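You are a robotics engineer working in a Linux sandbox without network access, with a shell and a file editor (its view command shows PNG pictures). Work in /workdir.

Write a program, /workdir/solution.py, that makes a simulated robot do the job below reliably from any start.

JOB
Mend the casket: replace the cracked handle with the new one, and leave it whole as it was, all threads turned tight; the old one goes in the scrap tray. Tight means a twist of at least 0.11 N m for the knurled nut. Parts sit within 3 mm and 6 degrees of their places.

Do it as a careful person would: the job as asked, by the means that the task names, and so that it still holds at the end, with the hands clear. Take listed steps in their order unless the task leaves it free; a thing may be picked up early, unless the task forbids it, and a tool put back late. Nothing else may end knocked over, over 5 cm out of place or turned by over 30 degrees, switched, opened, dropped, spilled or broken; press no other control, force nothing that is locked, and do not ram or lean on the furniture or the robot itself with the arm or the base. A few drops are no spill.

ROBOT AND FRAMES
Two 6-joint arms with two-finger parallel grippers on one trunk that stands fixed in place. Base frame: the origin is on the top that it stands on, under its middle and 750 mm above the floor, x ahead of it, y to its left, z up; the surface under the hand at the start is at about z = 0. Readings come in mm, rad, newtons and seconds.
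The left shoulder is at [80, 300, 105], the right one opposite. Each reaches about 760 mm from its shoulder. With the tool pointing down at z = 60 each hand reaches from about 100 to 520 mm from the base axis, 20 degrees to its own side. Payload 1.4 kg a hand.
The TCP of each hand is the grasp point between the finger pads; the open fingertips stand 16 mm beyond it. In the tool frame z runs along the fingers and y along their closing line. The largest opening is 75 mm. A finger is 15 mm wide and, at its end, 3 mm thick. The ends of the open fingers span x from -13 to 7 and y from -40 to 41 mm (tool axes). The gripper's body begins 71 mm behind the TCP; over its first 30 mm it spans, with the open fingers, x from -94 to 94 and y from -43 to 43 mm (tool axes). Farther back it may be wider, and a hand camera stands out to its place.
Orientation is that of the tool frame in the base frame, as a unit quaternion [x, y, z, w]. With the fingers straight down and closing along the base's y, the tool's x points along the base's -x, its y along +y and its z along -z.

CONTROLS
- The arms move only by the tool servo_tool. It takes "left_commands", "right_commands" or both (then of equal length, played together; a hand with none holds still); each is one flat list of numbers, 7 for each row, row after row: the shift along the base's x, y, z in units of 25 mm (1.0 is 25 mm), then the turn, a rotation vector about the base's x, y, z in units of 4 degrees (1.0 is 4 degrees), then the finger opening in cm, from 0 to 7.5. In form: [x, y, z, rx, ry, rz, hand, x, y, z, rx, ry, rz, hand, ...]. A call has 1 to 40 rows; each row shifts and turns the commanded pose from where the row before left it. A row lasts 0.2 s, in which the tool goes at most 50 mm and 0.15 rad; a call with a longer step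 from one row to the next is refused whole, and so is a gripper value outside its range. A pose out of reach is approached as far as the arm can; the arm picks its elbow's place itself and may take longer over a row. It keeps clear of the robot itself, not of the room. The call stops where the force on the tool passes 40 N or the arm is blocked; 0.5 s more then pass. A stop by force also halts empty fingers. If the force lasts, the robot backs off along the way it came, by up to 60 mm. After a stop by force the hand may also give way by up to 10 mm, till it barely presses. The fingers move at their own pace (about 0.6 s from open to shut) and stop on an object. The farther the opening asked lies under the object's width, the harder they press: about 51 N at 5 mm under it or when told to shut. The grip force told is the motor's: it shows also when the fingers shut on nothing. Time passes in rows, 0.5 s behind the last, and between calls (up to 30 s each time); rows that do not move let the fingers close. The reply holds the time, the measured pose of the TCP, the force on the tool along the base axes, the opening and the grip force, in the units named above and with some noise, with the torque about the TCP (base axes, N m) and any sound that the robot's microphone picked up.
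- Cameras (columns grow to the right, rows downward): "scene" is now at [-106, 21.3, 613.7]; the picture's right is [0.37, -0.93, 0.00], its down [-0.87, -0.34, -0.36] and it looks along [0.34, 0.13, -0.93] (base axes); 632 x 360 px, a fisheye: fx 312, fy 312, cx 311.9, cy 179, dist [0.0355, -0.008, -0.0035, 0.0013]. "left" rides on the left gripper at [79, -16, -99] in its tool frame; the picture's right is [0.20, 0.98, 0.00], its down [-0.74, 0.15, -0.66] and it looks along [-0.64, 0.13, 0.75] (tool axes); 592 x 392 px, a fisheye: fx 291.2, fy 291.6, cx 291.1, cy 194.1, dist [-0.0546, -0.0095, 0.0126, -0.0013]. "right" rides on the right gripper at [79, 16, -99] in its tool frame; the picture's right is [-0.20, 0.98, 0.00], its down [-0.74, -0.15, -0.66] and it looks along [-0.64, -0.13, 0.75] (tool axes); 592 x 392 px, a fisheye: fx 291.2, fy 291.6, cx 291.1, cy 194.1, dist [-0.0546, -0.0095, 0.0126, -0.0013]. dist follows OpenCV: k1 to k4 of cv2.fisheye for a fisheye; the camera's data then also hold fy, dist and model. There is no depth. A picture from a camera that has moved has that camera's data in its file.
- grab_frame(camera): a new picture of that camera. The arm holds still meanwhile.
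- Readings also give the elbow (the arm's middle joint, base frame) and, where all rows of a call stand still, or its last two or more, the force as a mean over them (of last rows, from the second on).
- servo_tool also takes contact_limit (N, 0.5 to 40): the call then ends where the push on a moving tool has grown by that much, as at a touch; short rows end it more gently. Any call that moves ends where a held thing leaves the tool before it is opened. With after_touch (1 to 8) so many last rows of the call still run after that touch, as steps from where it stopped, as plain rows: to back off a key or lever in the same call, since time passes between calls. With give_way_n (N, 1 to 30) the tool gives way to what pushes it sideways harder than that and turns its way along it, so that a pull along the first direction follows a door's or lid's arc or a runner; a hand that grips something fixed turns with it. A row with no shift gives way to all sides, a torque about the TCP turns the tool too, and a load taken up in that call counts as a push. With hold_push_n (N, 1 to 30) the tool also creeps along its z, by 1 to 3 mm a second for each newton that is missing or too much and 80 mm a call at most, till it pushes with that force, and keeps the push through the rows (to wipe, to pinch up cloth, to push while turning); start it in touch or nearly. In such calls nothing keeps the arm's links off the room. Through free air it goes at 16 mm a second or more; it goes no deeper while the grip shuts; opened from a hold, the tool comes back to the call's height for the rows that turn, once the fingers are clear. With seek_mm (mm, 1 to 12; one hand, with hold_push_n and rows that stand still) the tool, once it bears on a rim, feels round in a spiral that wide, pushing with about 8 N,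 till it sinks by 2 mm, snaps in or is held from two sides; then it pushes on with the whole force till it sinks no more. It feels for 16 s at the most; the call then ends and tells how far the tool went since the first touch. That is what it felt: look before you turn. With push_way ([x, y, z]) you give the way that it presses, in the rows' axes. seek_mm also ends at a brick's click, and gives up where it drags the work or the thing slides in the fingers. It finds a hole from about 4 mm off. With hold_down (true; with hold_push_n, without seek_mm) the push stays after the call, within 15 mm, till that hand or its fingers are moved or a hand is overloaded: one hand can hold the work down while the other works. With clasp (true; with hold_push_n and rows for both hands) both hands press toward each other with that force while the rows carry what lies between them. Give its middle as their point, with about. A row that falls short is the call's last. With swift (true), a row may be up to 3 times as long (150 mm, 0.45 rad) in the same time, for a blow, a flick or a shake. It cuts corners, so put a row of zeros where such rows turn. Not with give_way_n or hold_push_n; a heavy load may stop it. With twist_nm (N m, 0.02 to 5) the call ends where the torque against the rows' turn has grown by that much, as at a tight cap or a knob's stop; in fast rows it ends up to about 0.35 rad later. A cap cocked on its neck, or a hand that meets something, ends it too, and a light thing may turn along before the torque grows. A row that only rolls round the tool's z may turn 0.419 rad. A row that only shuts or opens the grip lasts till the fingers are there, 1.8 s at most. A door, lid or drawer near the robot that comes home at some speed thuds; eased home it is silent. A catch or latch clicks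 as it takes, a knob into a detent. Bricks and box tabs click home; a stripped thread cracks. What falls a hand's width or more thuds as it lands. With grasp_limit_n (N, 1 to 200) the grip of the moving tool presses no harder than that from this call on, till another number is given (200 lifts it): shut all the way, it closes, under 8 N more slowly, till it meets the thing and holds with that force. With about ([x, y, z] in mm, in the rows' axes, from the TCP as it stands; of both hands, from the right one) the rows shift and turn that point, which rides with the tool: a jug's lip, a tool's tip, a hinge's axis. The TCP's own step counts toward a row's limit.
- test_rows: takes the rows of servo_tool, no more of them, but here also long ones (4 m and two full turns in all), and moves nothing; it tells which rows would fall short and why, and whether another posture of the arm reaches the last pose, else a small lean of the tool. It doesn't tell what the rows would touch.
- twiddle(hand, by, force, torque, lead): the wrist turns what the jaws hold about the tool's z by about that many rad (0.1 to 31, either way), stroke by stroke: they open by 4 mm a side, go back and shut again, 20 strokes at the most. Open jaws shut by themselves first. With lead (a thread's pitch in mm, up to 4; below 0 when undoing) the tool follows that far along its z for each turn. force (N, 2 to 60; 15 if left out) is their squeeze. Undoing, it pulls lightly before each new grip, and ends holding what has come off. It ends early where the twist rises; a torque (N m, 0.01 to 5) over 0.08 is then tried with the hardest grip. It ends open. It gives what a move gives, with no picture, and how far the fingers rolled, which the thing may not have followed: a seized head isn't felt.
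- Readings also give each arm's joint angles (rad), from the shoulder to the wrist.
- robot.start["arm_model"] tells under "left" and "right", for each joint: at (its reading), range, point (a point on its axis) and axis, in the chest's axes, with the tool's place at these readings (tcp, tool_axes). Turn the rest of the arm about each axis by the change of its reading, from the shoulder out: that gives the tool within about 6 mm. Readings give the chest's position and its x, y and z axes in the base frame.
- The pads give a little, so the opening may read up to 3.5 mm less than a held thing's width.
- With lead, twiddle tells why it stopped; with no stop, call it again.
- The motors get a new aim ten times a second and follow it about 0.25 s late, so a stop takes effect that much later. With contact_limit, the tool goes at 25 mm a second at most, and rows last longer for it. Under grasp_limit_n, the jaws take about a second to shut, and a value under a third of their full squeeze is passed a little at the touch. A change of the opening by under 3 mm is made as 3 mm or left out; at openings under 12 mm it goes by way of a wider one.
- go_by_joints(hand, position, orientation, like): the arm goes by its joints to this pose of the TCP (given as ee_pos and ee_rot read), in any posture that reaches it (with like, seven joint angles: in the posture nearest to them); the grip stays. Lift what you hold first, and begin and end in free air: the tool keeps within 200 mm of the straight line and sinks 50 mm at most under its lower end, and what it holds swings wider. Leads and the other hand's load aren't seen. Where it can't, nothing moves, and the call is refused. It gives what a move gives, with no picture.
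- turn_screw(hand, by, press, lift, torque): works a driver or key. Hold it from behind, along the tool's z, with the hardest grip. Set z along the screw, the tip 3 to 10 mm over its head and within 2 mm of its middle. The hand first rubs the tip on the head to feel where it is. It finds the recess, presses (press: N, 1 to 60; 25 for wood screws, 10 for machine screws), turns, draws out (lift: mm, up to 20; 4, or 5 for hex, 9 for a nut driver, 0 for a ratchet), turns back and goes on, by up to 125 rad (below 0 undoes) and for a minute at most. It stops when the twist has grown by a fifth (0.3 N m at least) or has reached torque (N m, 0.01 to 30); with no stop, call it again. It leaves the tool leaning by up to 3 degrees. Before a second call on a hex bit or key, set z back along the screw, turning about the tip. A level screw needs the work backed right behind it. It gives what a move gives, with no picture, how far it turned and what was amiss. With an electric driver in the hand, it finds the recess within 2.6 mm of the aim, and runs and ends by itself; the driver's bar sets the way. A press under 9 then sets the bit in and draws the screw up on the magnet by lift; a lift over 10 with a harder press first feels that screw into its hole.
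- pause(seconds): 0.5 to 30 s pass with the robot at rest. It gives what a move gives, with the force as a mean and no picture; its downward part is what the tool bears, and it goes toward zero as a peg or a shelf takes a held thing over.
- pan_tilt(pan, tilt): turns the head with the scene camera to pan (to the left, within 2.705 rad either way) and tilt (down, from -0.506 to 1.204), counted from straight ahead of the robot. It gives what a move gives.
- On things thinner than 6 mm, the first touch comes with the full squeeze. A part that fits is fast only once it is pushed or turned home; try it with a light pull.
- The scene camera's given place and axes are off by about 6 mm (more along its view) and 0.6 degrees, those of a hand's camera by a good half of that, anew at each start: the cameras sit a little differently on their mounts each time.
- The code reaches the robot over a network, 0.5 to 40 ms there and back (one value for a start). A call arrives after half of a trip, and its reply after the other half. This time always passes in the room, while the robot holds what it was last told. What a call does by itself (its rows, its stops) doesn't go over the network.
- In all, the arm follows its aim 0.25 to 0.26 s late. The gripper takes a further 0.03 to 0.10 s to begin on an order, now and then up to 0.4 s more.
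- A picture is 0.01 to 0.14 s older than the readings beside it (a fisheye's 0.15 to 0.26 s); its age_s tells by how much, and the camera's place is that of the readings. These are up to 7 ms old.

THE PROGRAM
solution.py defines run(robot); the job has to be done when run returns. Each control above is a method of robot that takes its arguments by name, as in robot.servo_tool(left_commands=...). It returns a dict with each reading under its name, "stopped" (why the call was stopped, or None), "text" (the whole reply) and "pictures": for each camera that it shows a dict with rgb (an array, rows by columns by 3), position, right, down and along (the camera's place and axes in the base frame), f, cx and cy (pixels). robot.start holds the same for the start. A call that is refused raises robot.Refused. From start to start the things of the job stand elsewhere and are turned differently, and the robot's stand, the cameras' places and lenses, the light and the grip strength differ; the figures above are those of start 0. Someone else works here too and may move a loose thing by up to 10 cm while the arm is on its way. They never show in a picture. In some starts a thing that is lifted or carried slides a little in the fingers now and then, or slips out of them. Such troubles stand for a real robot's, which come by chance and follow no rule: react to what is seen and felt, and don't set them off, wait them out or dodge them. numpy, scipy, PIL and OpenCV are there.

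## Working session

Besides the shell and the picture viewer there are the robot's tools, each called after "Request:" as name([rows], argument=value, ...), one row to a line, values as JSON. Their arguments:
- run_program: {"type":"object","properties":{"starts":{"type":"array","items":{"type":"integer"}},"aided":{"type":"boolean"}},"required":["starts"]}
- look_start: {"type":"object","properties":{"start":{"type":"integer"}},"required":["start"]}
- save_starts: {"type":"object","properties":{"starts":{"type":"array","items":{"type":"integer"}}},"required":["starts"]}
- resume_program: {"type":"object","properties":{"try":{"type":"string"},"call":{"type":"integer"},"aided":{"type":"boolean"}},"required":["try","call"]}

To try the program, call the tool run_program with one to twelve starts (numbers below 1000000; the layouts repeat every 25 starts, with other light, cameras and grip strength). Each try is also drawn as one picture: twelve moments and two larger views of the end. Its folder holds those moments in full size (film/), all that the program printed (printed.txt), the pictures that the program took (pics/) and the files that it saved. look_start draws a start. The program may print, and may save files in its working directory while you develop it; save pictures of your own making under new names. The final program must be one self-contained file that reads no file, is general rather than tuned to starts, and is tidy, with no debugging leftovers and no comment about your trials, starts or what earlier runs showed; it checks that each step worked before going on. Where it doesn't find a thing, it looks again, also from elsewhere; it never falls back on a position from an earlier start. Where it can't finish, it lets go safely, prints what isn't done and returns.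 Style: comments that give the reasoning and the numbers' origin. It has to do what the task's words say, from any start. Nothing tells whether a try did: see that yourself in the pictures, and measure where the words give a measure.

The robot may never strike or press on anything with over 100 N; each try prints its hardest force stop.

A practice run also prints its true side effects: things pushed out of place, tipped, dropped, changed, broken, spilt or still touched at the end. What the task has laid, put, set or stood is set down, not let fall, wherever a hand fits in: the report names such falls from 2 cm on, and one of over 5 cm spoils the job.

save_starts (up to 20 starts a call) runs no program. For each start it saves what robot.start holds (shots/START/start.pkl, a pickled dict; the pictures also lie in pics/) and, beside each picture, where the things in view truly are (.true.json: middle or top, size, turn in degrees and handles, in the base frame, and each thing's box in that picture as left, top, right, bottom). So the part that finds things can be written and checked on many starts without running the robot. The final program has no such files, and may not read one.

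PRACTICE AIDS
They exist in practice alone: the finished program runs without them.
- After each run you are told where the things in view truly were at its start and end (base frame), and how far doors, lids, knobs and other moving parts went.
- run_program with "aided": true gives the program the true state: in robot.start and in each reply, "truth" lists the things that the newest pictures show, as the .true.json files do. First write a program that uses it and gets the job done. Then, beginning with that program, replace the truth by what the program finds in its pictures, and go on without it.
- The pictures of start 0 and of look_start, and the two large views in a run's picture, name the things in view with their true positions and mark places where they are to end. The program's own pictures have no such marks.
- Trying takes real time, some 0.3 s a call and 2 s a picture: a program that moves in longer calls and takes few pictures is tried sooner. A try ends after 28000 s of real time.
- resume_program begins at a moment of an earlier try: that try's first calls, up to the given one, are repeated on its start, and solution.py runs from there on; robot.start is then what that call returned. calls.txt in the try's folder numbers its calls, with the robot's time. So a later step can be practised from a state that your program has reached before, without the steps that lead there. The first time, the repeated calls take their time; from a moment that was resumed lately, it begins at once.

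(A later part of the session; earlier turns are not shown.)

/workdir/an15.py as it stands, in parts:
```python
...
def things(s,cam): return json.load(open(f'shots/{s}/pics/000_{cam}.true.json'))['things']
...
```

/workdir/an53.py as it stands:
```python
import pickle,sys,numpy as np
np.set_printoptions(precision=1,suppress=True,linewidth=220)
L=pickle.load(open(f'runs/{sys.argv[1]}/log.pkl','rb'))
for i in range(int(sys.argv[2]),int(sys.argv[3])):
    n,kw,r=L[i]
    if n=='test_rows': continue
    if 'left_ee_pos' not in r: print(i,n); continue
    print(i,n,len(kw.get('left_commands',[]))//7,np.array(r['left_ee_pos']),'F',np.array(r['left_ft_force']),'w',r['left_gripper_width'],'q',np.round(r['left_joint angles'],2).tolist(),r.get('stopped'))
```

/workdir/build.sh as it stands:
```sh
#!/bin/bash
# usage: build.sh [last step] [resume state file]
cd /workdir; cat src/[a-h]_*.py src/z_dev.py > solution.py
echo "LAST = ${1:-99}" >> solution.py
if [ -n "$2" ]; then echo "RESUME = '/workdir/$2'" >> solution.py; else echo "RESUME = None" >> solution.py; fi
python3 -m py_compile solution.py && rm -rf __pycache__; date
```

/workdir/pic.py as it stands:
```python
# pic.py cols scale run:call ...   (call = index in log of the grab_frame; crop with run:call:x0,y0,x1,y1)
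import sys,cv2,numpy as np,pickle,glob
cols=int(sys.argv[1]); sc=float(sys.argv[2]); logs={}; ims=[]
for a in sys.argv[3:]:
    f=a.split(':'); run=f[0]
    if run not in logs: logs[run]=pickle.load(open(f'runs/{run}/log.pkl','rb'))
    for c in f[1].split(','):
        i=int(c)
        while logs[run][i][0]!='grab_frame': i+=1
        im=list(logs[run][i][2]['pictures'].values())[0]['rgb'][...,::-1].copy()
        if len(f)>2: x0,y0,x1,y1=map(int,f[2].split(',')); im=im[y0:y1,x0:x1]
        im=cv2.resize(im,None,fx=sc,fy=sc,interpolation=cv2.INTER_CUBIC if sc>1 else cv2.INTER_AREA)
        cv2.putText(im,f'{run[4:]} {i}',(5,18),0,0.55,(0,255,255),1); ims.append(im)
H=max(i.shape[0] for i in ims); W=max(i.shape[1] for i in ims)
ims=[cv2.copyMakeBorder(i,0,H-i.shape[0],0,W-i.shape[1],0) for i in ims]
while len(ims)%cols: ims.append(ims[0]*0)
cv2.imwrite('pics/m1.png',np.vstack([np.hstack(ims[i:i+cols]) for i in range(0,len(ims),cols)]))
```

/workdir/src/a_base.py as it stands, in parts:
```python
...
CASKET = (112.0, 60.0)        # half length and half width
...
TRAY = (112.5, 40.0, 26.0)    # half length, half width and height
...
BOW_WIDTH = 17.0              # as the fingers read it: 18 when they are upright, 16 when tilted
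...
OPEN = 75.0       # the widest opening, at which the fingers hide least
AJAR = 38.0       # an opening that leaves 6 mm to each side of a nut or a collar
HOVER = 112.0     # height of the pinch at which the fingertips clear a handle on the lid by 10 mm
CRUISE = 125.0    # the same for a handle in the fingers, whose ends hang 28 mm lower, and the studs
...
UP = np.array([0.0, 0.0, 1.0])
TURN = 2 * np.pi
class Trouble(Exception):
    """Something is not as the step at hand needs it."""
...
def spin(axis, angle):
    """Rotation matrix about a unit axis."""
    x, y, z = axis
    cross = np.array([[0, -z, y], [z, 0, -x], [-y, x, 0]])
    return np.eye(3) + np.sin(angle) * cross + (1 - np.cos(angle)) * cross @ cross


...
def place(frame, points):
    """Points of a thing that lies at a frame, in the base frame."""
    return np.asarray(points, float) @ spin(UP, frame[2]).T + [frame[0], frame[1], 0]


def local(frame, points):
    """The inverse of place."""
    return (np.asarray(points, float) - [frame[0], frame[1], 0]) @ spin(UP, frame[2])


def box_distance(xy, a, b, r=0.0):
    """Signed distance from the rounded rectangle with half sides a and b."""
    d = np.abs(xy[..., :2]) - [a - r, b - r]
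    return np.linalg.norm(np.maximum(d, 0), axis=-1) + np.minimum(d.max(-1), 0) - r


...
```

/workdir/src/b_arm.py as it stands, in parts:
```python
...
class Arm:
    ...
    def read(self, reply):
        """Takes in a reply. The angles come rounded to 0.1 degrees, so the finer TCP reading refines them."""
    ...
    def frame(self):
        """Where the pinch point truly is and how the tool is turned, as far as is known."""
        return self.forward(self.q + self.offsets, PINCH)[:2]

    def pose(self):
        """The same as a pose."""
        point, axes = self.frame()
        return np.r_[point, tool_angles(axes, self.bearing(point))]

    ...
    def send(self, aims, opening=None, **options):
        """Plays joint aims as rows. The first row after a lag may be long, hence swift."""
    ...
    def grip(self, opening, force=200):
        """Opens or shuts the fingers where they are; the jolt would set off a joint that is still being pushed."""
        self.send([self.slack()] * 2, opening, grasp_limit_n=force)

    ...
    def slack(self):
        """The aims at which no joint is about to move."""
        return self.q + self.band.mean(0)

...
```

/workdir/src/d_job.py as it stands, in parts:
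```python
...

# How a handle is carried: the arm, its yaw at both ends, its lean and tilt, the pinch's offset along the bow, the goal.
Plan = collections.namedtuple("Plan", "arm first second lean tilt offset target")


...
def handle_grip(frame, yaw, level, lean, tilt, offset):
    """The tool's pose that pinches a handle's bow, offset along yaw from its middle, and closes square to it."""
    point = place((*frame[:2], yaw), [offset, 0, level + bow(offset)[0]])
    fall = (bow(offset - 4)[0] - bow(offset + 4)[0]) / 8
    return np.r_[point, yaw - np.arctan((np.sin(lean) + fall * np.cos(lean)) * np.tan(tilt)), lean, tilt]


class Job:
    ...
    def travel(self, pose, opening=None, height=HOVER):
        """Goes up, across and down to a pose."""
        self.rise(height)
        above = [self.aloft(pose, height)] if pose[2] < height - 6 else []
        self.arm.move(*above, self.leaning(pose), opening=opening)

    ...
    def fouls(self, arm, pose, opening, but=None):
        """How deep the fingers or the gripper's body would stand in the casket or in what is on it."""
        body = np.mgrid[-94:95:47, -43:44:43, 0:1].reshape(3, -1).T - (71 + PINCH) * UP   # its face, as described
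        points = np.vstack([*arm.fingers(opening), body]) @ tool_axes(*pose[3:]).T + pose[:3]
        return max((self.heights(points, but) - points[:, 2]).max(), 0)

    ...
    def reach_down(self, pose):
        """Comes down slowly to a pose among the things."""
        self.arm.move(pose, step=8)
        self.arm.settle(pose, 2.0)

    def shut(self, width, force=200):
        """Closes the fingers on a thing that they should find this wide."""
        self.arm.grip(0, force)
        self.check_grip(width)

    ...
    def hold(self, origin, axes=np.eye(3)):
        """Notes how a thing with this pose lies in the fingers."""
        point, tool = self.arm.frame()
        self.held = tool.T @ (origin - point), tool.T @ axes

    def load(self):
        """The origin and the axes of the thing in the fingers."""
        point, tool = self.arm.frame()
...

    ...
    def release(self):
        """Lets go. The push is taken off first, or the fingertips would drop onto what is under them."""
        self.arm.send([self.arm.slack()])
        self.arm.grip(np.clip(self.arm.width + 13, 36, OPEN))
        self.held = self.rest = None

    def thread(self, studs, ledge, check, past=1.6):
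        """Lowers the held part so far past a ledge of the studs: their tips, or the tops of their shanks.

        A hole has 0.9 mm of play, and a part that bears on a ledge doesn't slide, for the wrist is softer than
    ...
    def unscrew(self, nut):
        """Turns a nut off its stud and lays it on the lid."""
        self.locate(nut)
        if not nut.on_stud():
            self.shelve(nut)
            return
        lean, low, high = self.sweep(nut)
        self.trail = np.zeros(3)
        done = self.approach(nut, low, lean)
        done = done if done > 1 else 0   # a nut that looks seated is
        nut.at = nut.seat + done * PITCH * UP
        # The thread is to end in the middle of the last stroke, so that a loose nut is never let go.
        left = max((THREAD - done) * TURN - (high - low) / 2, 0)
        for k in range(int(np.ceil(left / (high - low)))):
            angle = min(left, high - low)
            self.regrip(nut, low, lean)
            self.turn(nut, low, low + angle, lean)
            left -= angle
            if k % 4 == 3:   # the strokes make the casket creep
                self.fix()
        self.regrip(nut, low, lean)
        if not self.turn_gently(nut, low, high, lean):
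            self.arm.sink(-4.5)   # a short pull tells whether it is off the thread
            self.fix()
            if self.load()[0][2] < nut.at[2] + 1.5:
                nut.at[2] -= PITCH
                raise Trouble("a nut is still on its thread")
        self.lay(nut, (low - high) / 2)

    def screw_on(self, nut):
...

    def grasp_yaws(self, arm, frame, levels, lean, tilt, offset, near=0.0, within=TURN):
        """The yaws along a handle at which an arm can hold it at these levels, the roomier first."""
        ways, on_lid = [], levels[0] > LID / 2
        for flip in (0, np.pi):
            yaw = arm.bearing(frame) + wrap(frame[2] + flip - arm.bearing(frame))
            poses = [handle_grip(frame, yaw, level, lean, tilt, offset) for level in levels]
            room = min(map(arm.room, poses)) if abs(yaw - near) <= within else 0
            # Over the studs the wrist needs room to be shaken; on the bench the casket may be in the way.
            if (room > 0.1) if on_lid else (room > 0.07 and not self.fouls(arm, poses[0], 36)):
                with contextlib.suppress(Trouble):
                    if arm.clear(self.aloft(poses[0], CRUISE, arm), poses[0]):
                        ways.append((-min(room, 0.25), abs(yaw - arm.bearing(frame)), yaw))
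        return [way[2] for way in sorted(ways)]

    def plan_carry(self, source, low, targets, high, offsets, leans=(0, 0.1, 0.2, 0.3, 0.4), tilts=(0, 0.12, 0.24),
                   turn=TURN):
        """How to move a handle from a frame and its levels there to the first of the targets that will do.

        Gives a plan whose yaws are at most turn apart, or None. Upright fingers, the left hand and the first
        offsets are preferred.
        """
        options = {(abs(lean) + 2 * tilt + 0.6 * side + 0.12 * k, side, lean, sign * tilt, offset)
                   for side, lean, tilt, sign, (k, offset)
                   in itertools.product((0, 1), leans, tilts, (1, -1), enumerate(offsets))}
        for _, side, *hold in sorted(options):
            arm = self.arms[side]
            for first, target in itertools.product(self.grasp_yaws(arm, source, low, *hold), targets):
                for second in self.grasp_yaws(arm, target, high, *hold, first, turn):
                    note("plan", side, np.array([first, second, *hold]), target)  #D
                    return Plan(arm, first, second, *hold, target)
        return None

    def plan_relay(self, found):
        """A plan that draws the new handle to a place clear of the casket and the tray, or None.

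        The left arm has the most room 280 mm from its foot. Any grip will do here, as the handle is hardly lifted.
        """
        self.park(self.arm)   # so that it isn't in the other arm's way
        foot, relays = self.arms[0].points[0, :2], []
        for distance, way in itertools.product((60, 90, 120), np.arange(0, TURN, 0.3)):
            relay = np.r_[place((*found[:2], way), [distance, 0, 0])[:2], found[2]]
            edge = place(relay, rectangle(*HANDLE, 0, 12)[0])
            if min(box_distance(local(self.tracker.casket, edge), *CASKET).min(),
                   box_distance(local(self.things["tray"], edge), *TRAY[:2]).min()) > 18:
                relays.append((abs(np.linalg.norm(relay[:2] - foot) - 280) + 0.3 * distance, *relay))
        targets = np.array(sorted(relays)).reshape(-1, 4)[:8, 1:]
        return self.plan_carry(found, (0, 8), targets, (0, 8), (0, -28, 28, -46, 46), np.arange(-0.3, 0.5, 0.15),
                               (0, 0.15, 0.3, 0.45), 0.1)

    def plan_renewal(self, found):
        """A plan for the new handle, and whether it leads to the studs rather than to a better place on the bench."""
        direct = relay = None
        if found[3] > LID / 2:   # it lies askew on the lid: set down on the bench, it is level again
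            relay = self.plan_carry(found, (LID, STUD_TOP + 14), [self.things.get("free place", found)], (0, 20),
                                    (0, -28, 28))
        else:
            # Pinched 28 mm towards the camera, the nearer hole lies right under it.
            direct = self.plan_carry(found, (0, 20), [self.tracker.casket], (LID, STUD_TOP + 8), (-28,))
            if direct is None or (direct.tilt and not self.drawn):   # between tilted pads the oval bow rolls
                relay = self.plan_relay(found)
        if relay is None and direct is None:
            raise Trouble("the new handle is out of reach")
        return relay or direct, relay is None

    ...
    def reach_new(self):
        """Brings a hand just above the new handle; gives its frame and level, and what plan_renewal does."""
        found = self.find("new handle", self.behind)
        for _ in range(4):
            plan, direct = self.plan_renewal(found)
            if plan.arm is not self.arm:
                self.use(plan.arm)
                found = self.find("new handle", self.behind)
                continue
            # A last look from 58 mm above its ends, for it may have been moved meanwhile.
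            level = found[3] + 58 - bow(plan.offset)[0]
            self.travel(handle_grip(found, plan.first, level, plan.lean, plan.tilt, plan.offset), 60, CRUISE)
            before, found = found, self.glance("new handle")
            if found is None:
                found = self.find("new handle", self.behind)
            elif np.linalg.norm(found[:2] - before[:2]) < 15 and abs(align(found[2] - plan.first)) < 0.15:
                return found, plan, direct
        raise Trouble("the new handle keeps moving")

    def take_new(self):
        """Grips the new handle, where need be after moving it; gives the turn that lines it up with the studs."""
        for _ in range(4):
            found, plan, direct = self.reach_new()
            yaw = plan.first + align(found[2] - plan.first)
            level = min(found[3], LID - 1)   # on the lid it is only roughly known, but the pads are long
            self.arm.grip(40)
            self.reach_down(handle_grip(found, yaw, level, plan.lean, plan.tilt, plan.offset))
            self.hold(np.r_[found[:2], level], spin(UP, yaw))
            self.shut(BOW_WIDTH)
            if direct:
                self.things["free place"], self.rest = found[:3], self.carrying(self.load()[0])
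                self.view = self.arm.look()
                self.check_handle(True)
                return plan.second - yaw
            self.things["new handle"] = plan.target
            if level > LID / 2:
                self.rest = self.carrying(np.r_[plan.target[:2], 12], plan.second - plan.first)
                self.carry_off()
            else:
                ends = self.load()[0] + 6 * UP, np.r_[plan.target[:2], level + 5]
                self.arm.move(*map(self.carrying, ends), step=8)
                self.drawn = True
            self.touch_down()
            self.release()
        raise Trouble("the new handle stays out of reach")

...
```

```bash
cd /workdir; ls shots | head -40 | tr '\n' ' '; ls shots/0 shots/0/pics; cat > an56.py <<'E'
import json,glob,numpy as np
exec(open('src/a_base.py').read())
for s in range(25):
    f=glob.glob(f'shots/{s}/pics/*scene*.true.json')
    if not f: print(s,'none'); continue
    T=json.load(open(f[0])); T=T if isinstance(T,list) else T.get('things',T)
    g=lambda n:[t for t in T if t['name']==n and 'centre' in t]
    if not g('new handle'): print(s,'no handle'); continue
    h,c=g('new handle')[0],g('green casket')[0]
    H=[*h['centre'][:2],np.radians(h['yaw'])]; C=[*c['centre'][:2],np.radians(c['yaw'])]
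    d=box_distance(local(C,place(H,[[-94,0,0],[-28,0,0],[28,0,0],[94,0,0]])),*CASKET)
    print(s,d.round())
E
python3 an56.py
```

```text
0 1 10 11 12 13 14 15 16 17 18 19 2 20 21 22 23 24 3 4 5 6 7 8 9 shots/0:
pics
start.pkl

shots/0/pics:
000_left.json
000_left.png
000_left.true.json
000_right.json
000_right.png
000_right.true.json
000_scene.json
000_scene.png
000_scene.true.json
0 [ 76. 111. 141. 176.]
1 [85. 71. 63. 98.]
2 [135. 101. 100. 134.]
3 [225. 160. 105.  41.]
4 [150.  96.  70.  79.]
5 [136. 106.  87. 105.]
6 [171. 113.  74.  69.]
7 [160. 122. 112. 128.]
8 [136. 106.  88.  68.]
9 [ 59. 109. 150. 201.]
10 [89. 83. 78. 72.]
11 [ 58. 124. 179. 244.]
12 [ 62.  88. 117. 152.]
13 [ 90.  93. 120. 152.]
14 [109.  77.  86. 105.]
15 [163. 115.  84.  47.]
16 [244. 189. 148. 110.]
17 [91. 62. 44. 84.]
18 [ 75.  83. 115. 153.]
19 [ 71.  97. 140. 199.]
20 [ 63.  91. 135. 195.]
21 [143. 102.  89.  78.]
22 [141. 111. 102.  92.]
23 [ 97. 112. 125. 152.]
24 [102.  68.  78. 125.]
```

```bash
cd /workdir; mkdir -p old/v7; cp src/* old/v7/; python3 - <<'E'
p='src/d_job.py'; s=open(p).read()
def rep(a,b,n=1):
    global s
    assert s.count(a)==n,(a,s.count(a)); s=s.replace(a,b)
rep('''        self.arm.send([self.arm.slack()])
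        self.arm.grip(np.clip(self.arm.width + 13, 36, OPEN))
        self.held = self.rest = None
''','''        self.held = self.rest = None
        with contextlib.suppress(Trouble):   # a slip that the robot tells of only now mustn't keep the fingers shut
            self.arm.send([self.arm.slack()])
        self.arm.grip(np.clip(self.arm.width + 13, 36, OPEN))
''')
rep('''    def grasp_yaws(self, arm, frame, levels, lean, tilt, offset, near=0.0, within=TURN):
        """The yaws along a handle at which an arm can hold it at these levels, the roomier first."""
''','''    def grasp_yaws(self, arm, frame, levels, lean, tilt, offset, spare, near=0.0, within=TURN):
        """The yaws along a handle at which an arm can hold it at these levels, the roomier first."""
''')
rep('''            if (room > 0.1) if on_lid else (room > 0.07 and not self.fouls(arm, poses[0], 36)):''',
'''            if (room > 0.1) if on_lid else (room > 0.07 and not self.fouls(arm, poses[0], AJAR + 2 * spare)):''')
rep('''                   turn=TURN):
        """How to move a handle from a frame and its levels there to the first of the targets that will do.

        Gives a plan whose yaws are at most turn apart, or None. Upright fingers, the left hand and the first
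        offsets are preferred.
        """
        options = {(abs(lean) + 2 * tilt + 0.6 * side + 0.12 * k, side, lean, sign * tilt, offset)
                   for side, lean, tilt, sign, (k, offset)
                   in itertools.product((0, 1), leans, tilts, (1, -1), enumerate(offsets))}
''','''                   turn=TURN, spare=STRAY):
        """How to move a handle from a frame and its levels there to the first of the targets that will do.

        Gives a plan whose yaws are at most turn apart and whose fingers have so many mm to spare, or None.
        Upright fingers, the left hand and the first offsets are preferred.
        """
        options = {(abs(lean) + 2 * tilt + 0.6 * side + 0.12 * k, side, lean, sign * tilt, offset)
                   for side, lean, tilt, sign, (k, offset)
                   in itertools.product((0, 1), leans, tilts, (1, -1), enumerate(offsets))}
''')
rep('''self.grasp_yaws(arm, source, low, *hold), targets):
                for second in self.grasp_yaws(arm, target, high, *hold, first, turn):''',
'''self.grasp_yaws(arm, source, low, *hold, spare), targets):
                for second in self.grasp_yaws(arm, target, high, *hold, 0, first, turn):''')
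rep('''                   box_distance(local(self.things["tray"], edge), *TRAY[:2]).min()) > 18:
''','''                   box_distance(local(self.things["tray"], edge), *TRAY[:2]).min()) > 38:   # a finger, and to spare
''')
rep('''        return self.plan_carry(found, (0, 8), targets, (0, 8), (0, -28, 28, -46, 46), np.arange(-0.3, 0.5, 0.15),
                               (0, 0.15, 0.3, 0.45), 0.1)
''','''        way = found, (0, 8), targets, (0, 8), (0, -28, 28, -46, 46), np.arange(-0.3, 0.5, 0.15), (0, 0.15, 0.3, 0.45)
        return self.plan_carry(*way, 0.1) or self.plan_carry(*way, 0.1, spare=0)
''')
rep('''            self.travel(handle_grip(found, plan.first, level, plan.lean, plan.tilt, plan.offset), 60, CRUISE)
''','''            pose = handle_grip(found, plan.first, level, plan.lean, plan.tilt, plan.offset)
            pose[2] += self.fouls(self.arm, pose - [0, 0, STRAY, 0, 0, 0], 60 + 2 * STRAY)
            self.travel(pose, 60, CRUISE)
''')
rep('''            self.arm.grip(40)
            self.reach_down(handle_grip(found, yaw, level, plan.lean, plan.tilt, plan.offset))
            self.hold(np.r_[found[:2], level], spin(UP, yaw))
            self.shut(BOW_WIDTH)
''','''            self.arm.grip(AJAR)
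            self.reach_down(handle_grip(found, yaw, level, plan.lean, plan.tilt, plan.offset))
            self.shut(BOW_WIDTH)
            aside = local((*found[:2], yaw), self.arm.frame()[0])[1]   # the fingers have drawn it to their middle
            self.hold(place((*found[:2], yaw), [0, aside, level]), spin(UP, yaw))
''')
open(p,'w').write(s)
p='src/a_base.py'; s=open(p).read()
rep('''HOVER = 112.0 ''','''STRAY = 7.0       # how far the fingers may stray from their way when they come down
HOVER = 112.0 ''')
open(p,'w').write(s)
E
ls runs | grep 031; grep -h "FAULT\|FAILED" runs/031_*/dev.txt | cut -c1-140; cat old/h_fault.py | cut -c1-220
```

```text
031_start175
031_start176
031_start177
031_start178
031_start179
031_start181
031_start184
FAULT 0 M
FAULT moved
FAULT 1 K
FAULT moved
FAULT 2 ED
FAULT drop at [-121.   -9.  132.]
FAILED 5 scrapping the cracked handle
FAULT 3 AB
FAULT drop at [52. 38. 98.]
FAULT drop at [80. -3. 97.]
FAULT 4 F
FAULT drop at [-27.  -0. 117.]
FAILED 6 fitting the new handle
FAULT 6 JI
FAULT moved
FAULT 9 CG
FAULT drop at [  1.   0. 126.]
FAULT drop at [ 25.   0. 101.]
import os, re
def drop(job):
    print('FAULT drop at', local(job.tracker.casket, job.arm.frame()[0]).round())
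    job.arm.send([job.arm.aim], 50); job.arm.send([job.arm.aim], 0)
def inject(job):
    c = [t for t in job.robot.start['truth'] if t['name'] == 'green casket'][0]['centre']
    key = min(LAYOUT, key=lambda k: np.hypot(*(np.array(LAYOUT[k]) - c[:2]))); fault = FAULTS.get(key, ''); print('FAULT', key, fault)
    done = set(); count = {}
    def once(name, n=1):
        count[name] = count.get(name, 0) + 1
        return name in fault and count[name] == n
    def after(obj, meth, f):
        g = getattr(obj, meth)
        def h(*a, **k):
            r = g(*a, **k); f(*a, **k); return r
        setattr(obj, meth, h)
    def before(obj, meth, f):
        g = getattr(obj, meth)
        def h(*a, **k):
            f(*a, **k); return g(*a, **k)
        setattr(obj, meth, h)
    def carry(disc, target, turn=0):
        if disc.kind == 'nut' and target is disc.shelf and once('A'): drop(job)
        if disc.kind == 'collar' and target is disc.seat and once('B'): drop(job)
        if disc.kind == 'nut' and target is disc.seat and once('L'): drop(job)
    after(job, 'carry', carry)
    def find(thing, v):
        if thing == 'tray' and once('C'): drop(job)
        if thing == 'tray' and once('J'): job.things['tray'] = job.things['tray'] + [70, 60, 0.2]
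    before(job, 'find', find)
    def glance(thing):
        if thing == 'tray' and once('D'): drop(job)
    before(job, 'glance', glance)
    def fix(needed=True):
        tag = sys._getframe(2).f_code.co_name
        if tag == 'renew' and once('F'): drop(job)
        if tag == 'thread' and job.arm.width < 20 and once('G', 4): drop(job)
    before(job, 'fix', fix)
    def aloft(pose, height, arm=None):
        if height == 122 and once('E'): job.arm.move(pose + [0, 0, 25, 0, 0, 0], step=10); drop(job)
    before(job, 'aloft', aloft)
    def collar(disc):
        if once('H'): job.tracker.state[:3] += [55, -45, 0.2]
    before(job, 'remove_collar', collar)
    def fit(disc):
        for name, at in (('I', disc.shelf + [0, -70, -LID]), ('M', disc.shelf * [-0.2, 1, 1])):
            if once(name):
                keep = disc.shelf; job.locate(disc); disc.shelf = at; job.take(disc, *job.stance(disc, [disc.at]))
                job.carry(disc, at); job.arm.move(job.carrying(job.lid(at + 4 * UP)), step=8); job.touch_down(); job.release(); job.rise()
                disc.shelf = keep; disc.at = keep.copy(); print('FAULT moved')
    before(job, 'fit_collar', fit)
    def renew():
        if once('K'):
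            job.use(job.arms[1]); found = job.find('new handle', job.behind); target = np.r_[found[:2] + [40, -80], found[2]]
            g = job.plan_renewal; n = []
            def once_plan(f):
                if job.drawn: raise StopIteration
                return Plan(job.arms[1], *[job.grasp_yaws(job.arms[1], f, (0, 8), 0, 0, 0)[0]] * 2, 0, 0, 0, target), False
            job.plan_renewal = once_plan
            with contextlib.suppress(StopIteration): job.take_new()
            job.plan_renewal = g; job.drawn = False; job.rise(); print('FAULT moved')
    before(job, 'renew', renew)
LAYOUT = {0: [201.0, 122.0], 1: [379.0, 109.0], 2: [312.0, 130.0], 3: [164.0, 38.0], 4: [328.0, 132.0], 5: [275.0, 139.0], 6: [331.0, 113.0], 7: [332.0, 116.0], 8: [317.0, 74.0], 9: [357.0, 20.0], 10: [281.0, 152.0], 11:
FAULTS = {0: 'M', 4: 'F', 6: 'JI', 1: 'K', 9: 'CG', 3: 'AB', 2: 'ED'}
```

```bash
cd /workdir; python3 - <<'E'
p='src/d_job.py'; s=open(p).read()
def rep(a,b,n=1):
    global s
    assert s.count(a)==n,(a,s.count(a)); s=s.replace(a,b)
rep('''                   turn=TURN, spare=STRAY):
        """How to move a handle from a frame and its levels there to the first of the targets that will do.

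        Gives a plan whose yaws are at most turn apart and whose fingers have so many mm to spare, or None.
        Upright fingers, the left hand and the first offsets are preferred.
        """
''','''                   turn=TURN):
        """How to move a handle from a frame and its levels there to the first of the targets that will do.

        Gives a plan whose yaws are at most turn apart, or None. Room to spare for the fingers is preferred, and
        then upright fingers, the left hand and the first offsets.
        """
''')
rep('''        for _, side, *hold in sorted(options):
''','''        for spare, (_, side, *hold) in itertools.product((STRAY, 0), sorted(options)):
''')
rep('''return Plan(arm, first, second, *hold, target)''','''return Plan(arm, first, second, *hold, spare, target)''')
rep('''# How a handle is carried: the arm, its yaw at both ends, its lean and tilt, the pinch's offset along the bow, the goal.
Plan = collections.namedtuple("Plan", "arm first second lean tilt offset target")''',
'''# How a handle is carried: the arm, its yaw at both ends, its lean and tilt, the pinch's offset along the bow,
# the room that the open fingers have to spare, and the goal.
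Plan = collections.namedtuple("Plan", "arm first second lean tilt offset spare target")''')
rep('''        way = found, (0, 8), targets, (0, 8), (0, -28, 28, -46, 46), np.arange(-0.3, 0.5, 0.15), (0, 0.15, 0.3, 0.45)
        return self.plan_carry(*way, 0.1) or self.plan_carry(*way, 0.1, spare=0)
''','''        return self.plan_carry(found, (0, 8), targets, (0, 8), (0, -28, 28, -46, 46), np.arange(-0.3, 0.5, 0.15),
                               (0, 0.15, 0.3, 0.45), 0.1)
''')
rep('''            if direct is None or (direct.tilt and not self.drawn):   # between tilted pads the oval bow rolls
''','''            # Between tilted pads the oval bow rolls.
            if direct is None or (not self.drawn and (direct.tilt or not direct.spare)):
''')
open(p,'w').write(s)
E
sed -i 's/(0, 8), 0, 0, 0)\[0\]\] \* 2, 0, 0, 0, target/(0, 8), 0, 0, 0, 0)[0]] * 2, 0, 0, 0, 7, target/' old/h_fault.py
grep -n "FAULT\|Trouble\|== step" runs/031_start178/dev.txt | cut -c1-150 | head -20; grep -n -A12 "FAULT drop" runs/031_start178/dev.txt | grep "nut\[" | cut -c1-20,100-220 | head; grep -l "/1[78][0-9]" runs/031_*/dev.txt
```

```text
1:FAULT 3 AB
5:== step 0 done at call 12
31:FAULT drop at [52. 38. 98.]
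38:Trouble: a part has slipped out of the fingers
41:== step 1 done at call 76
70:Trouble: the left arm was stopped: stopped in row 18 (left hand): the held thing left the tool; the commanded pose is now the measured one
73:== step 2 done at call 135
94:== step 3 done at call 161
115:== step 4 done at call 188
140:== step 5 done at call 224
245:== step 6 done at call 335
252:FAULT drop at [80. -3. 97.]
254:Trouble: the fingers are 0 mm apart, not 25
342:== step 7 done at call 453
426:== step 8 done at call 540
502:== step 9 done at call 642
587:== step 10 done at call 756
588:== step 11 done at call 758
32-64 t134 fix (True4.0, 39.0, 42.0] -114.0 0 nut[53 33 69]-112/0
39-76 t145 fix (True164.0, 39.0, 42.0] -114.0 0 nut[53 33 69]-112/0
42-80 t149 fix (Truesk [164.0, 39.0, 42.0] -114.0 0 nut[-79  -1  81]-114/0
```

```bash
cd /workdir; sed -n 60,74p runs/031_start178/dev.txt | cut -c1-220; grep -h "Trouble" runs/0[23]*/dev.txt | cut -c1-100 | sort | uniq -c | sort -rn | head -30; grep -l "nut\[[^]]*\][-0-9]*/1[0-9][0-9]" runs/0[23]*/dev.txt; grep -c "left the tool" runs/0[23]*/dev.txt | grep -v ":0"
```

```text
108 t221 fix (True, 619, 5, 1, 3) pinch [-81.3   1.2  86.1] w 23.8 F [ 0.3 -6.1  2. ] Mz -0.08 cask [164.0, 39.0, 42.0] -114.0 0 col[-79  -1  71]-115/0 nut[-79  -1  86]92/0
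110 t230 turned 3.60 80.2 z87.8 [ 0.59 -0.96  0.35]  pinch [-81.1   1.1  86.7] w 23.8 F [ 0.5 -6.3  0.2] Mz -0.01 cask [164.0, 40.0, 42.0] -114.0 0 col[-80  -2  71]-114/0 nut[-80  -2  87]-63/0
112 t238 turned 3.50 80.7 z89.5 [ 1.05 -0.67  0.01]  pinch [-80.3  -0.5  87.1] w 24.1 F [ 0.9 -5.4 -0.3] Mz -0.07 cask [165.0, 39.0, 42.0] -114.0 0 col[-80   0  71]-114/0 nut[-80   0  87]136/0
116 t243 fix (True, 636, 21, 1, 3) pinch [-79.1  -2.4  87.1] w 23.8 F [ 0.3 -0.6  0. ] Mz -0.07 cask [165.0, 39.0, 42.0] -114.0 0 col[-80   0  71]-114/0 nut[-80   0  87]137/0
117 t249 turned 3.60 81.0 z87.1 [ 0.41 -0.73  0.04]  pinch [-80.3   0.9  85.8] w 23.8 F [-0.1 -4.2  2.6] Mz -0.03 cask [165.0, 39.0, 42.0] -114.0 0 col[-80   0  71]-114/0 nut[-79  -1  88]-19/0
119 t250 fix (True, 614, 5, 1, 3) pinch [-81.7   1.5  87.4] w 23.8 F [-0.1 -6.   1.9] Mz -0.04 cask [165.0, 39.0, 42.0] -114.0 0 col[-80   0  71]-114/0 nut[-79  -1  88]-18/0
    sink -4.5 -1.1 lag 31 band 18
    sink -4.5 -6.2 lag 21 band 18
123 t253 fix (True, 615, 12, 0, 3) pinch [-81.9   1.4  93.3] w 23.8 F [ 0.  -2.1 -1.3] Mz 0.02 cask [165.0, 39.0, 42.0] -114.0 0 col[-80   0  71]-114/0 nut[-79  -1  93]-18/1
126 t256 fix (True, 605, 12, 0, 3) pinch [-80.5   2.6  97. ] w 23.8 F [-0.3  0.5 -3.3] Mz 0.01 cask [165.0, 39.0, 42.0] -114.0 0 col[-80   0  71]-114/0 nut[-79   0  97]-18/1
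Trouble: the left arm was stopped: stopped in row 18 (left hand): the held thing left the tool; the commanded pose is now the measured one
135 t267 fix (True, 742, 26, 4, 3) pinch [-49.3  37.4 110.8] w 38.9 F [ 0.1 -0.2  3.3] Mz 0.05 cask [165.0, 39.0, 42.0] -114.0 0 nut[-50  37  69]-124/0
    sight nut [-50.12  38.38  62.  ] [0.64]
== step 2 done at call 135
139 t270 fix (True, 668, 23, 3, 3) pinch [-82.8   3.6 114.4] w 38.9 F [-2.4  6.9 -2.8] Mz -0.06 cask [165.0, 39.0, 42.0] -114.0 0 col[-80   0  71]-114/0
     14 Trouble: the fingers are 0 mm apart, not 17
      9 Trouble: the new handle has slid in the fingers
      9 Trouble: the new handle can't be made out
      8 Trouble: the new handle is out of reach
      6 Trouble: the nut has slid in the fingers
      5 Trouble: a nut is still on its thread
      4 Trouble: the left arm was stopped: out of reach
      3 Trouble: the fingers are 0 mm apart, not 26
      3 Trouble: the cracked handle or the tray is out of reach
      3 Trouble in letting go: 8.790000000000001 is not a number from 0 to 7.5
      2 Trouble: the fingers are 0 mm apart, not 24
      2 Trouble: the collar has slid in the fingers
      2 Trouble: a part has slipped out of the fingers
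      1 Trouble: the right arm has no way to [337. 113. 135.]
      1 Trouble: the nut doesn't lie level in the fingers
      1 Trouble: the new handle keeps moving
      1 Trouble: the left arm was stopped: stopped in row 4 (left hand): the held thing left the tool; the c
      1 Trouble: the left arm was stopped: stopped in row 18 (left hand): the held thing left the tool; the 
      1 Trouble: the left arm was stopped: stopped in row 15 (left hand): the held thing left the tool; the 
      1 Trouble: the left arm was stopped: stopped in row 14 (left hand): the held thing left the tool; the 
      1 Trouble: the left arm was stopped: stopped in row 1 (left hand): the force on the tool passed its li
      1 Trouble: the fingers are 16 mm apart, not 18
      1 Trouble: the fingers are 0 mm apart, not 25
      1 Trouble: the casket is not where it was
      1 Trouble: a nut doesn't catch its thread
      1 Trouble in letting go: the left arm was stopped: stopped in row 1 (left hand): the held thing left t
      1 Trouble in letting go: the left arm was stopped: stopped in row 1 (left hand): the force on the tool
runs/029_start128/dev.txt
runs/029_start126/dev.txt:1
runs/031_start178/dev.txt:1
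runs/032_start207/dev.txt:1
runs/032_start222/dev.txt:2
```

```bash
cd /workdir; python3 an53.py 032_start222 55 64 | cut -c1-175; python3 an53.py 032_start222 76 83| cut -c1-175;  python3 an53.py 032_start207 130 140| cut -c1-175; python3 an53.py 031_start178 124 131| cut -c1-175; grep -B6 -A3 "left the tool" runs/029_start126/dev.txt | cut -c1-200; grep -n "FAULT\|Trouble\|FAILED" runs/029_start128/dev.txt | cut -c1-150;  grep -n "nut\[[^]]*\][-0-9]*/1[0-9][0-9]" runs/029_start128/dev.txt | cut -c1-30,100-220 | head -5
```

```text
55 servo_tool 4 [335.9 199.1 107. ] F [ 3.2 -1.2 -1.6] w 23.8 q [0.2, 0.02, 0.0, 1.87, 1.2, 1.57, 1.64] None
56 pause 0 [336.  199.4 107.1] F [ 0.2  0.  -2.4] w 23.8 q [0.2, 0.02, 0.0, 1.87, 1.2, 1.57, 1.64] None
57 grab_frame
58 servo_tool 3 [336.5 198.5 115.2] F [ 0.  -0.1 -4.1] w 18.2 q [0.2, 0.02, 0.0, 1.84, 1.24, 1.57, 1.64] None
59 pause 0 [336.5 198.5 115.8] F [ 1.   0.4 -2.8] w 0.0 q [0.2, 0.02, 0.0, 1.84, 1.24, 1.57, 1.64] None
60 grab_frame
61 servo_tool 1 [336.5 198.5 115.9] F [-0.3 -0.7 -2.4] w 0.0 q [0.2, 0.02, 0.0, 1.84, 1.24, 1.57, 1.64] stopped in row 1 (left hand): the held thing left the tool; the command
62 go_by_joints 0 [336.5 198.4 115.6] F [-0.3  0.1 -0.7] w 0.0 q [0.2, 0.02, 0.0, 1.84, 1.24, 1.57, 1.64] None
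63 go_by_joints 0 [336.5 198.4 115.6] F [-0.1 -0.9 -0.4] w 0.0 q [0.2, 0.02, 0.0, 1.84, 1.24, 1.57, 1.64] None
76 servo_tool 2 [334.1 197.5 102.2] F [ 0.9 -0.7 -0.1] w 23.8 q [0.51, 0.04, 0.0, 1.87, 1.21, 1.57, -1.64] None
77 pause 0 [334.1 197.4 102.2] F [-0.4 -0.9 -0.5] w 23.8 q [0.51, 0.04, 0.0, 1.87, 1.21, 1.57, -1.64] None
78 grab_frame
79 servo_tool 25 [350.9 197.4 101. ] F [-0.8  0.1  0.6] w 0.0 q [0.31, 0.23, 0.0, 1.65, 1.18, 1.58, 0.27] stopped in row 15 (left hand): the held thing left the tool; the comm
80 go_by_joints 0 [351.4 198.2 100.8] F [ 0.8 -0.2  0.5] w 0.0 q [0.31, 0.23, 0.0, 1.65, 1.18, 1.58, 0.26] None
81 servo_tool 1 [351.5 198.4 100.8] F [ 0.3  0.5 -1.3] w 0.0 q [0.3, 0.23, 0.0, 1.65, 1.18, 1.58, 0.26] None
82 servo_tool 2 [351.6 198.6 100.8] F [ 0.7 -1.   1. ] w 36.0 q [0.3, 0.23, 0.0, 1.65, 1.18, 1.58, 0.26] None
130 servo_tool 4 [324.4 192.8 109. ] F [ 3.5 -1.1 -0.5] w 23.6 q [0.21, -0.03, 0.0, 1.92, 1.19, 1.54, 1.7] None
131 pause 0 [324.4 192.9 109. ] F [ 2.9 -1.8 -0.4] w 23.6 q [0.21, -0.03, 0.0, 1.92, 1.19, 1.54, 1.7] None
132 grab_frame
133 servo_tool 2 [320.  193.8 112.6] F [-0.6 -0.1 -2.6] w 23.6 q [0.21, -0.04, 0.0, 1.92, 1.22, 1.54, 1.7] None
134 pause 0 [319.5 193.9 112.9] F [-0.4  0.2 -3.9] w 23.6 q [0.21, -0.04, 0.0, 1.92, 1.23, 1.54, 1.7] None
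135 grab_frame
136 servo_tool 18 [349.5 175.7 112.8] F [-0.5  0.1 -0.8] w 0.0 q [0.34, 0.3, 0.0, 1.52, 1.3, 1.54, 0.36] stopped in row 14 (left hand): the held thing left the tool; the comma
137 go_by_joints 0 [349.7 176.1 112.8] F [-1.   1.  -0.9] w 0.0 q [0.34, 0.3, 0.0, 1.52, 1.3, 1.54, 0.36] None
138 servo_tool 1 [349.7 176.5 112.9] F [-2.5  0.2 -0.6] w 0.0 q [0.34, 0.3, 0.0, 1.52, 1.3, 1.54, 0.36] None
139 servo_tool 2 [349.8 176.6 112.9] F [-1.1  0.1 -0.5] w 36.0 q [0.34, 0.3, 0.0, 1.52, 1.3, 1.54, 0.36] None
124 servo_tool 2 [124.9 -47.1 117.3] F [-0.7  0.9 -3.1] w 23.8 q [1.25, 0.22, 0.0, 1.62, 1.23, 1.55, 1.63] None
125 pause 0 [124.8 -46.3 117.5] F [-0.3  0.5 -3.3] w 23.8 q [1.25, 0.22, 0.0, 1.62, 1.23, 1.55, 1.63] None
126 grab_frame
127 servo_tool 18 [105.2  -3.6 115. ] F [ 0.1 -0.7 -0.3] w 0.0 q [1.42, 0.24, 0.0, 1.59, 1.25, 1.56, -0.02] stopped in row 18 (left hand): the held thing left the tool; the co
128 go_by_joints 0 [105.3  -3.6 114.9] F [-0.6 -0.7  0. ] w 0.0 q [1.42, 0.24, 0.0, 1.59, 1.25, 1.56, -0.02] None
129 servo_tool 1 [105.3  -3.5 115. ] F [-0.2  1.3  0. ] w 0.0 q [1.42, 0.24, 0.0, 1.59, 1.25, 1.56, -0.02] None
130 servo_tool 2 [105.   -3.8 115. ] F [ 0.6 -1.5 -0.9] w 36.0 q [1.42, 0.24, 0.0, 1.59, 1.25, 1.56, -0.02] None
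    plan 0 [  0.16  -1.24   0.4   -0.24 -28.  ] [383.32 110.39  -1.24]
    measure new handle 0 0.93 0.92 [ 436.52 -150.47    0.15    2.34]
    sink 1.7 3.1 lag 26 band 28
    sink -1.4 0.5 lag 35 band 32
    sink -1.4 -1.1 lag 37 band 32
    in hand [-18.67   6.77  33.64] [-8.66 22.31 -2.01] 0.67 [ 0.56 -0.37 -0.93]
Trouble: the left arm was stopped: stopped in row 4 (left hand): the held thing left the tool; the commanded pose is now the measured one
FAILED 6 fitting the new handle
real 406 cpu 30 calls 506
1:FAULT 3 DL
115:FAULT drop at [177. -11. 130.]
118:Trouble: the fingers are 0 mm apart, not 17
277:FAULT drop at [-81.   1.  96.]
279:Trouble: the fingers are 0 mm apart, not 24
333:Trouble: the nut has slid in the fingers
350:Trouble: the nut has slid in the fingers
359:FAILED 9 tightening a nut
278:402 t544 lining up (True, 0.03 cask [163.0, 39.0, 42.0] -115.0 0 col[-80  -2  71]-119/0 nut[-94  30  69]-70/180
282:412 t553 over (True, 628,  cask [163.0, 39.0, 42.0] -115.0 0 col[-80  -2  71]-119/0 nut[-94  30  69]-70/180
289:421 t564 over (True, 628, cask [163.0, 39.0, 42.0] -115.0 0 nut[-94  30  69]-70/180
294:427 t576 over (True, 558,  cask [163.0, 39.0, 42.0] -115.0 0 nut[-94  30  69]-70/180
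308:443 t589 shut (True, 506, ask [163.0, 39.0, 42.0] -115.0 0 nut[-93  29  69]-68/180
```

```bash
cd /workdir; sed -n 277,360p runs/029_start128/dev.txt | cut -c1-190 | grep -v "sink\|nudge"; python3 pic.py 4 1.6 029_start128:412,427,443,380:190,20,400,260
```

```text
FAULT drop at [-81.   1.  96.]
402 t544 lining up (True, 616, 14, 2, 3) pinch [-82.3  -0.4  95.6] w 0.0 F [-0.3 -7.2  2.5] Mz 0.03 cask [163.0, 39.0, 42.0] -115.0 0 col[-80  -2  71]-119/0 nut[-94  30  69]-70/180
Trouble: the fingers are 0 mm apart, not 24
409 t550 over (True, 740, 3, 3, 3) pinch [-49.2  36.6 112.2] w 39.0 F [ 1.4 -3.5  1.5] Mz -0.04 cask [163.0, 39.0, 42.0] -115.0 0 
    sight nut [] 0.08082921
412 t553 over (True, 628, 12, 1, 3) pinch [-80.7  -0.6 112.8] w 39.0 F [-2.3  6.8 -2.9] Mz 0.04 cask [163.0, 39.0, 42.0] -115.0 0 col[-80  -2  71]-119/0 nut[-94  30  69]-70/180
    sight nut [] 0.45741463
415 t555 search (True, 689, 0, 8, 3) pinch [ 29.2  30.1 152.3] w 75.0 F [-0.2 -4.6  2.2] Mz 0.03 cask [163.0, 39.0, 42.0] -115.0 0 nut[52 37 69]-114/0
    sight nut [ 52.18  37.52  62.    61.28  49.67  62.   -82.02  43.46  62.  ] [0.7  0.23 0.21]
    sight nut [] 0.40041697
418 t562 over (True, 497, 2, 3, 3) pinch [ 62.3  47.  111.1] w 38.0 F [ 0.9 -4.9  2.1] Mz -0.03 cask [163.0, 39.0, 42.0] -115.0 0 nut[52 37 69]-114/0
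    sight nut [] 0.20557696
421 t564 over (True, 628, 1, 7, 3) pinch [-80.8  42.6 110. ] w 38.0 F [ 1.   4.3 -1.1] Mz 0.07 cask [163.0, 39.0, 42.0] -115.0 0 nut[-94  30  69]-70/180
    sight nut [] 0.22449206
424 t568 search (True, 499, 5, 11, 3) pinch [ 45.  -76.5 153.7] w 75.0 F [-2.7  3.8 -3.2] Mz 0.05 cask [163.0, 39.0, 42.0] -115.0 0 
    sight nut [ 52.4   36.91  62.   -93.74  30.47  62.    67.57  33.73  62.   -83.11  39.97  62.  ] [0.65 0.29 0.21 0.2 ]
    sight nut [-166.15   55.88    0.     28.2    64.48    0.  ] [0.27 0.22]
427 t576 over (True, 558, 5, 5, 3) pinch [-93.1  28.3 107. ] w 38.0 F [-0.3  7.5 -2.9] Mz -0.08 cask [163.0, 39.0, 42.0] -115.0 0 nut[-94  30  69]-70/180
    sight nut [-94.22  30.68  62.  ] [0.3]
443 t589 shut (True, 506, 15, 2, 4) pinch [-92.1  32.9  69.3] w 23.5 F [0.5 3.8 4.5] Mz -0.01 cask [163.0, 39.0, 42.0] -115.0 0 nut[-93  29  69]-68/180
    sight nut [-93.12  30.43  62.  ] [0.25]
    held [-2.96 -0.02  7.16]
448 t595 above (True, 546, 11, 1, 4) pinch [-50.   40.6  70.3] w 23.5 F [0.5 0.2 2.1] Mz -0.04 cask [163.0, 39.0, 42.0] -115.0 0 nut[-51  37  70]-69/180
    touch 1.2 [-0.2  2.6  7.6]
    touch 0.1 [-0.8  3.4  8. ]
466 t611 over (True, 747, 10, 3, 4) pinch [-50.8  37.8 110.2] w 36.5 F [ 1.2 -4.6  2.2] Mz 0.07 cask [163.0, 39.0, 42.0] -115.0 0 nut[-51  37  69]-69/180
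    sight nut [-50.52  38.43  62.  ] [0.39]
470 t615 shut (True, 627, 13, 2, 4) pinch [-51.5  38.6  69.3] w 23.2 F [-0.7  1.5  3.5] Mz -0.01 cask [163.0, 39.0, 42.0] -115.0 0 nut[-52  38  69]-69/180
    sight nut [-51.55  38.55  62.  ] [0.28]
    held [-0.09  0.03  7.31]
475 t620 lining up (True, 623, 17, 3, 4) pinch [-80.6  -0.2  95.2] w 23.2 F [ 0.1 -5.8  2.6] Mz 0.01 cask [163.0, 39.0, 42.0] -115.0 0 col[-80  -1  71]-119/0 nut[-81  -1  94]-69/180
    in hand [] 0.13168508
Trouble: the nut has slid in the fingers
    touch 3.6 [-0.5  3.2 -0.9]
    touch 0.5 [-0.7  4.5  5.1]
491 t636 over (True, 732, 3, 2, 4) pinch [-50.9  36.1 112.3] w 36.2 F [ 1.7 -4.7  2.1] Mz 0.05 cask [163.0, 39.0, 42.0] -115.0 0 nut[-51  37  69]-68/180
    sight nut [-50.73  37.71  62.  ] [0.48]
496 t641 shut (True, 654, 12, 3, 4) pinch [-50.6  37.7  69.5] w 23.2 F [-2.3  5.3 -0.5] Mz 0.02 cask [163.0, 39.0, 42.0] -115.0 0 nut[-51  36  69]-68/180
    sight nut [-51.14  37.3   62.  ] [0.24]
    held [-0.76  0.01  7.49]
501 t646 lining up (True, 624, 20, 2, 4) pinch [-80.3  -0.1  94.1] w 23.2 F [ 0.5 -0.4  2.5] Mz -0.04 cask [163.0, 39.0, 42.0] -115.0 0 col[-80  -1  71]-119/0 nut[-81  -1  93]-68/180
    in hand [] 0.15661278
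Trouble: the nut has slid in the fingers
    touch 2.6 [ 0.   2.3 -0.8]
    touch 1.0 [0.2 4.2 5.8]
FAILED 9 tightening a nut
real 433 cpu 30 calls 513
```

View /workdir/pics/m1.png

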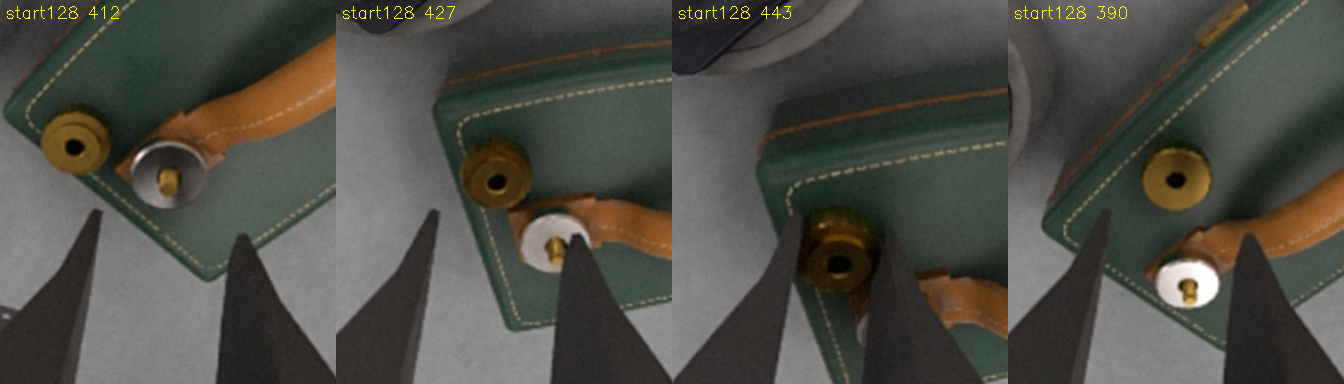

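```bash
cd /workdir; python3 - <<'E'
p='src/d_job.py'; s=open(p).read()
def rep(a,b,n=1):
    global s
    assert s.count(a)==n,(a,s.count(a)); s=s.replace(a,b)
rep('''                raise Trouble("a nut is still on its thread")
''','''                raise Trouble("a nut is still on its thread")
        self.shut(nut.width)   # like all else, it is carried with the whole squeeze
''')
open(p,'w').write(s)
E
./build.sh
```

```text
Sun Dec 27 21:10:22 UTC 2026
```

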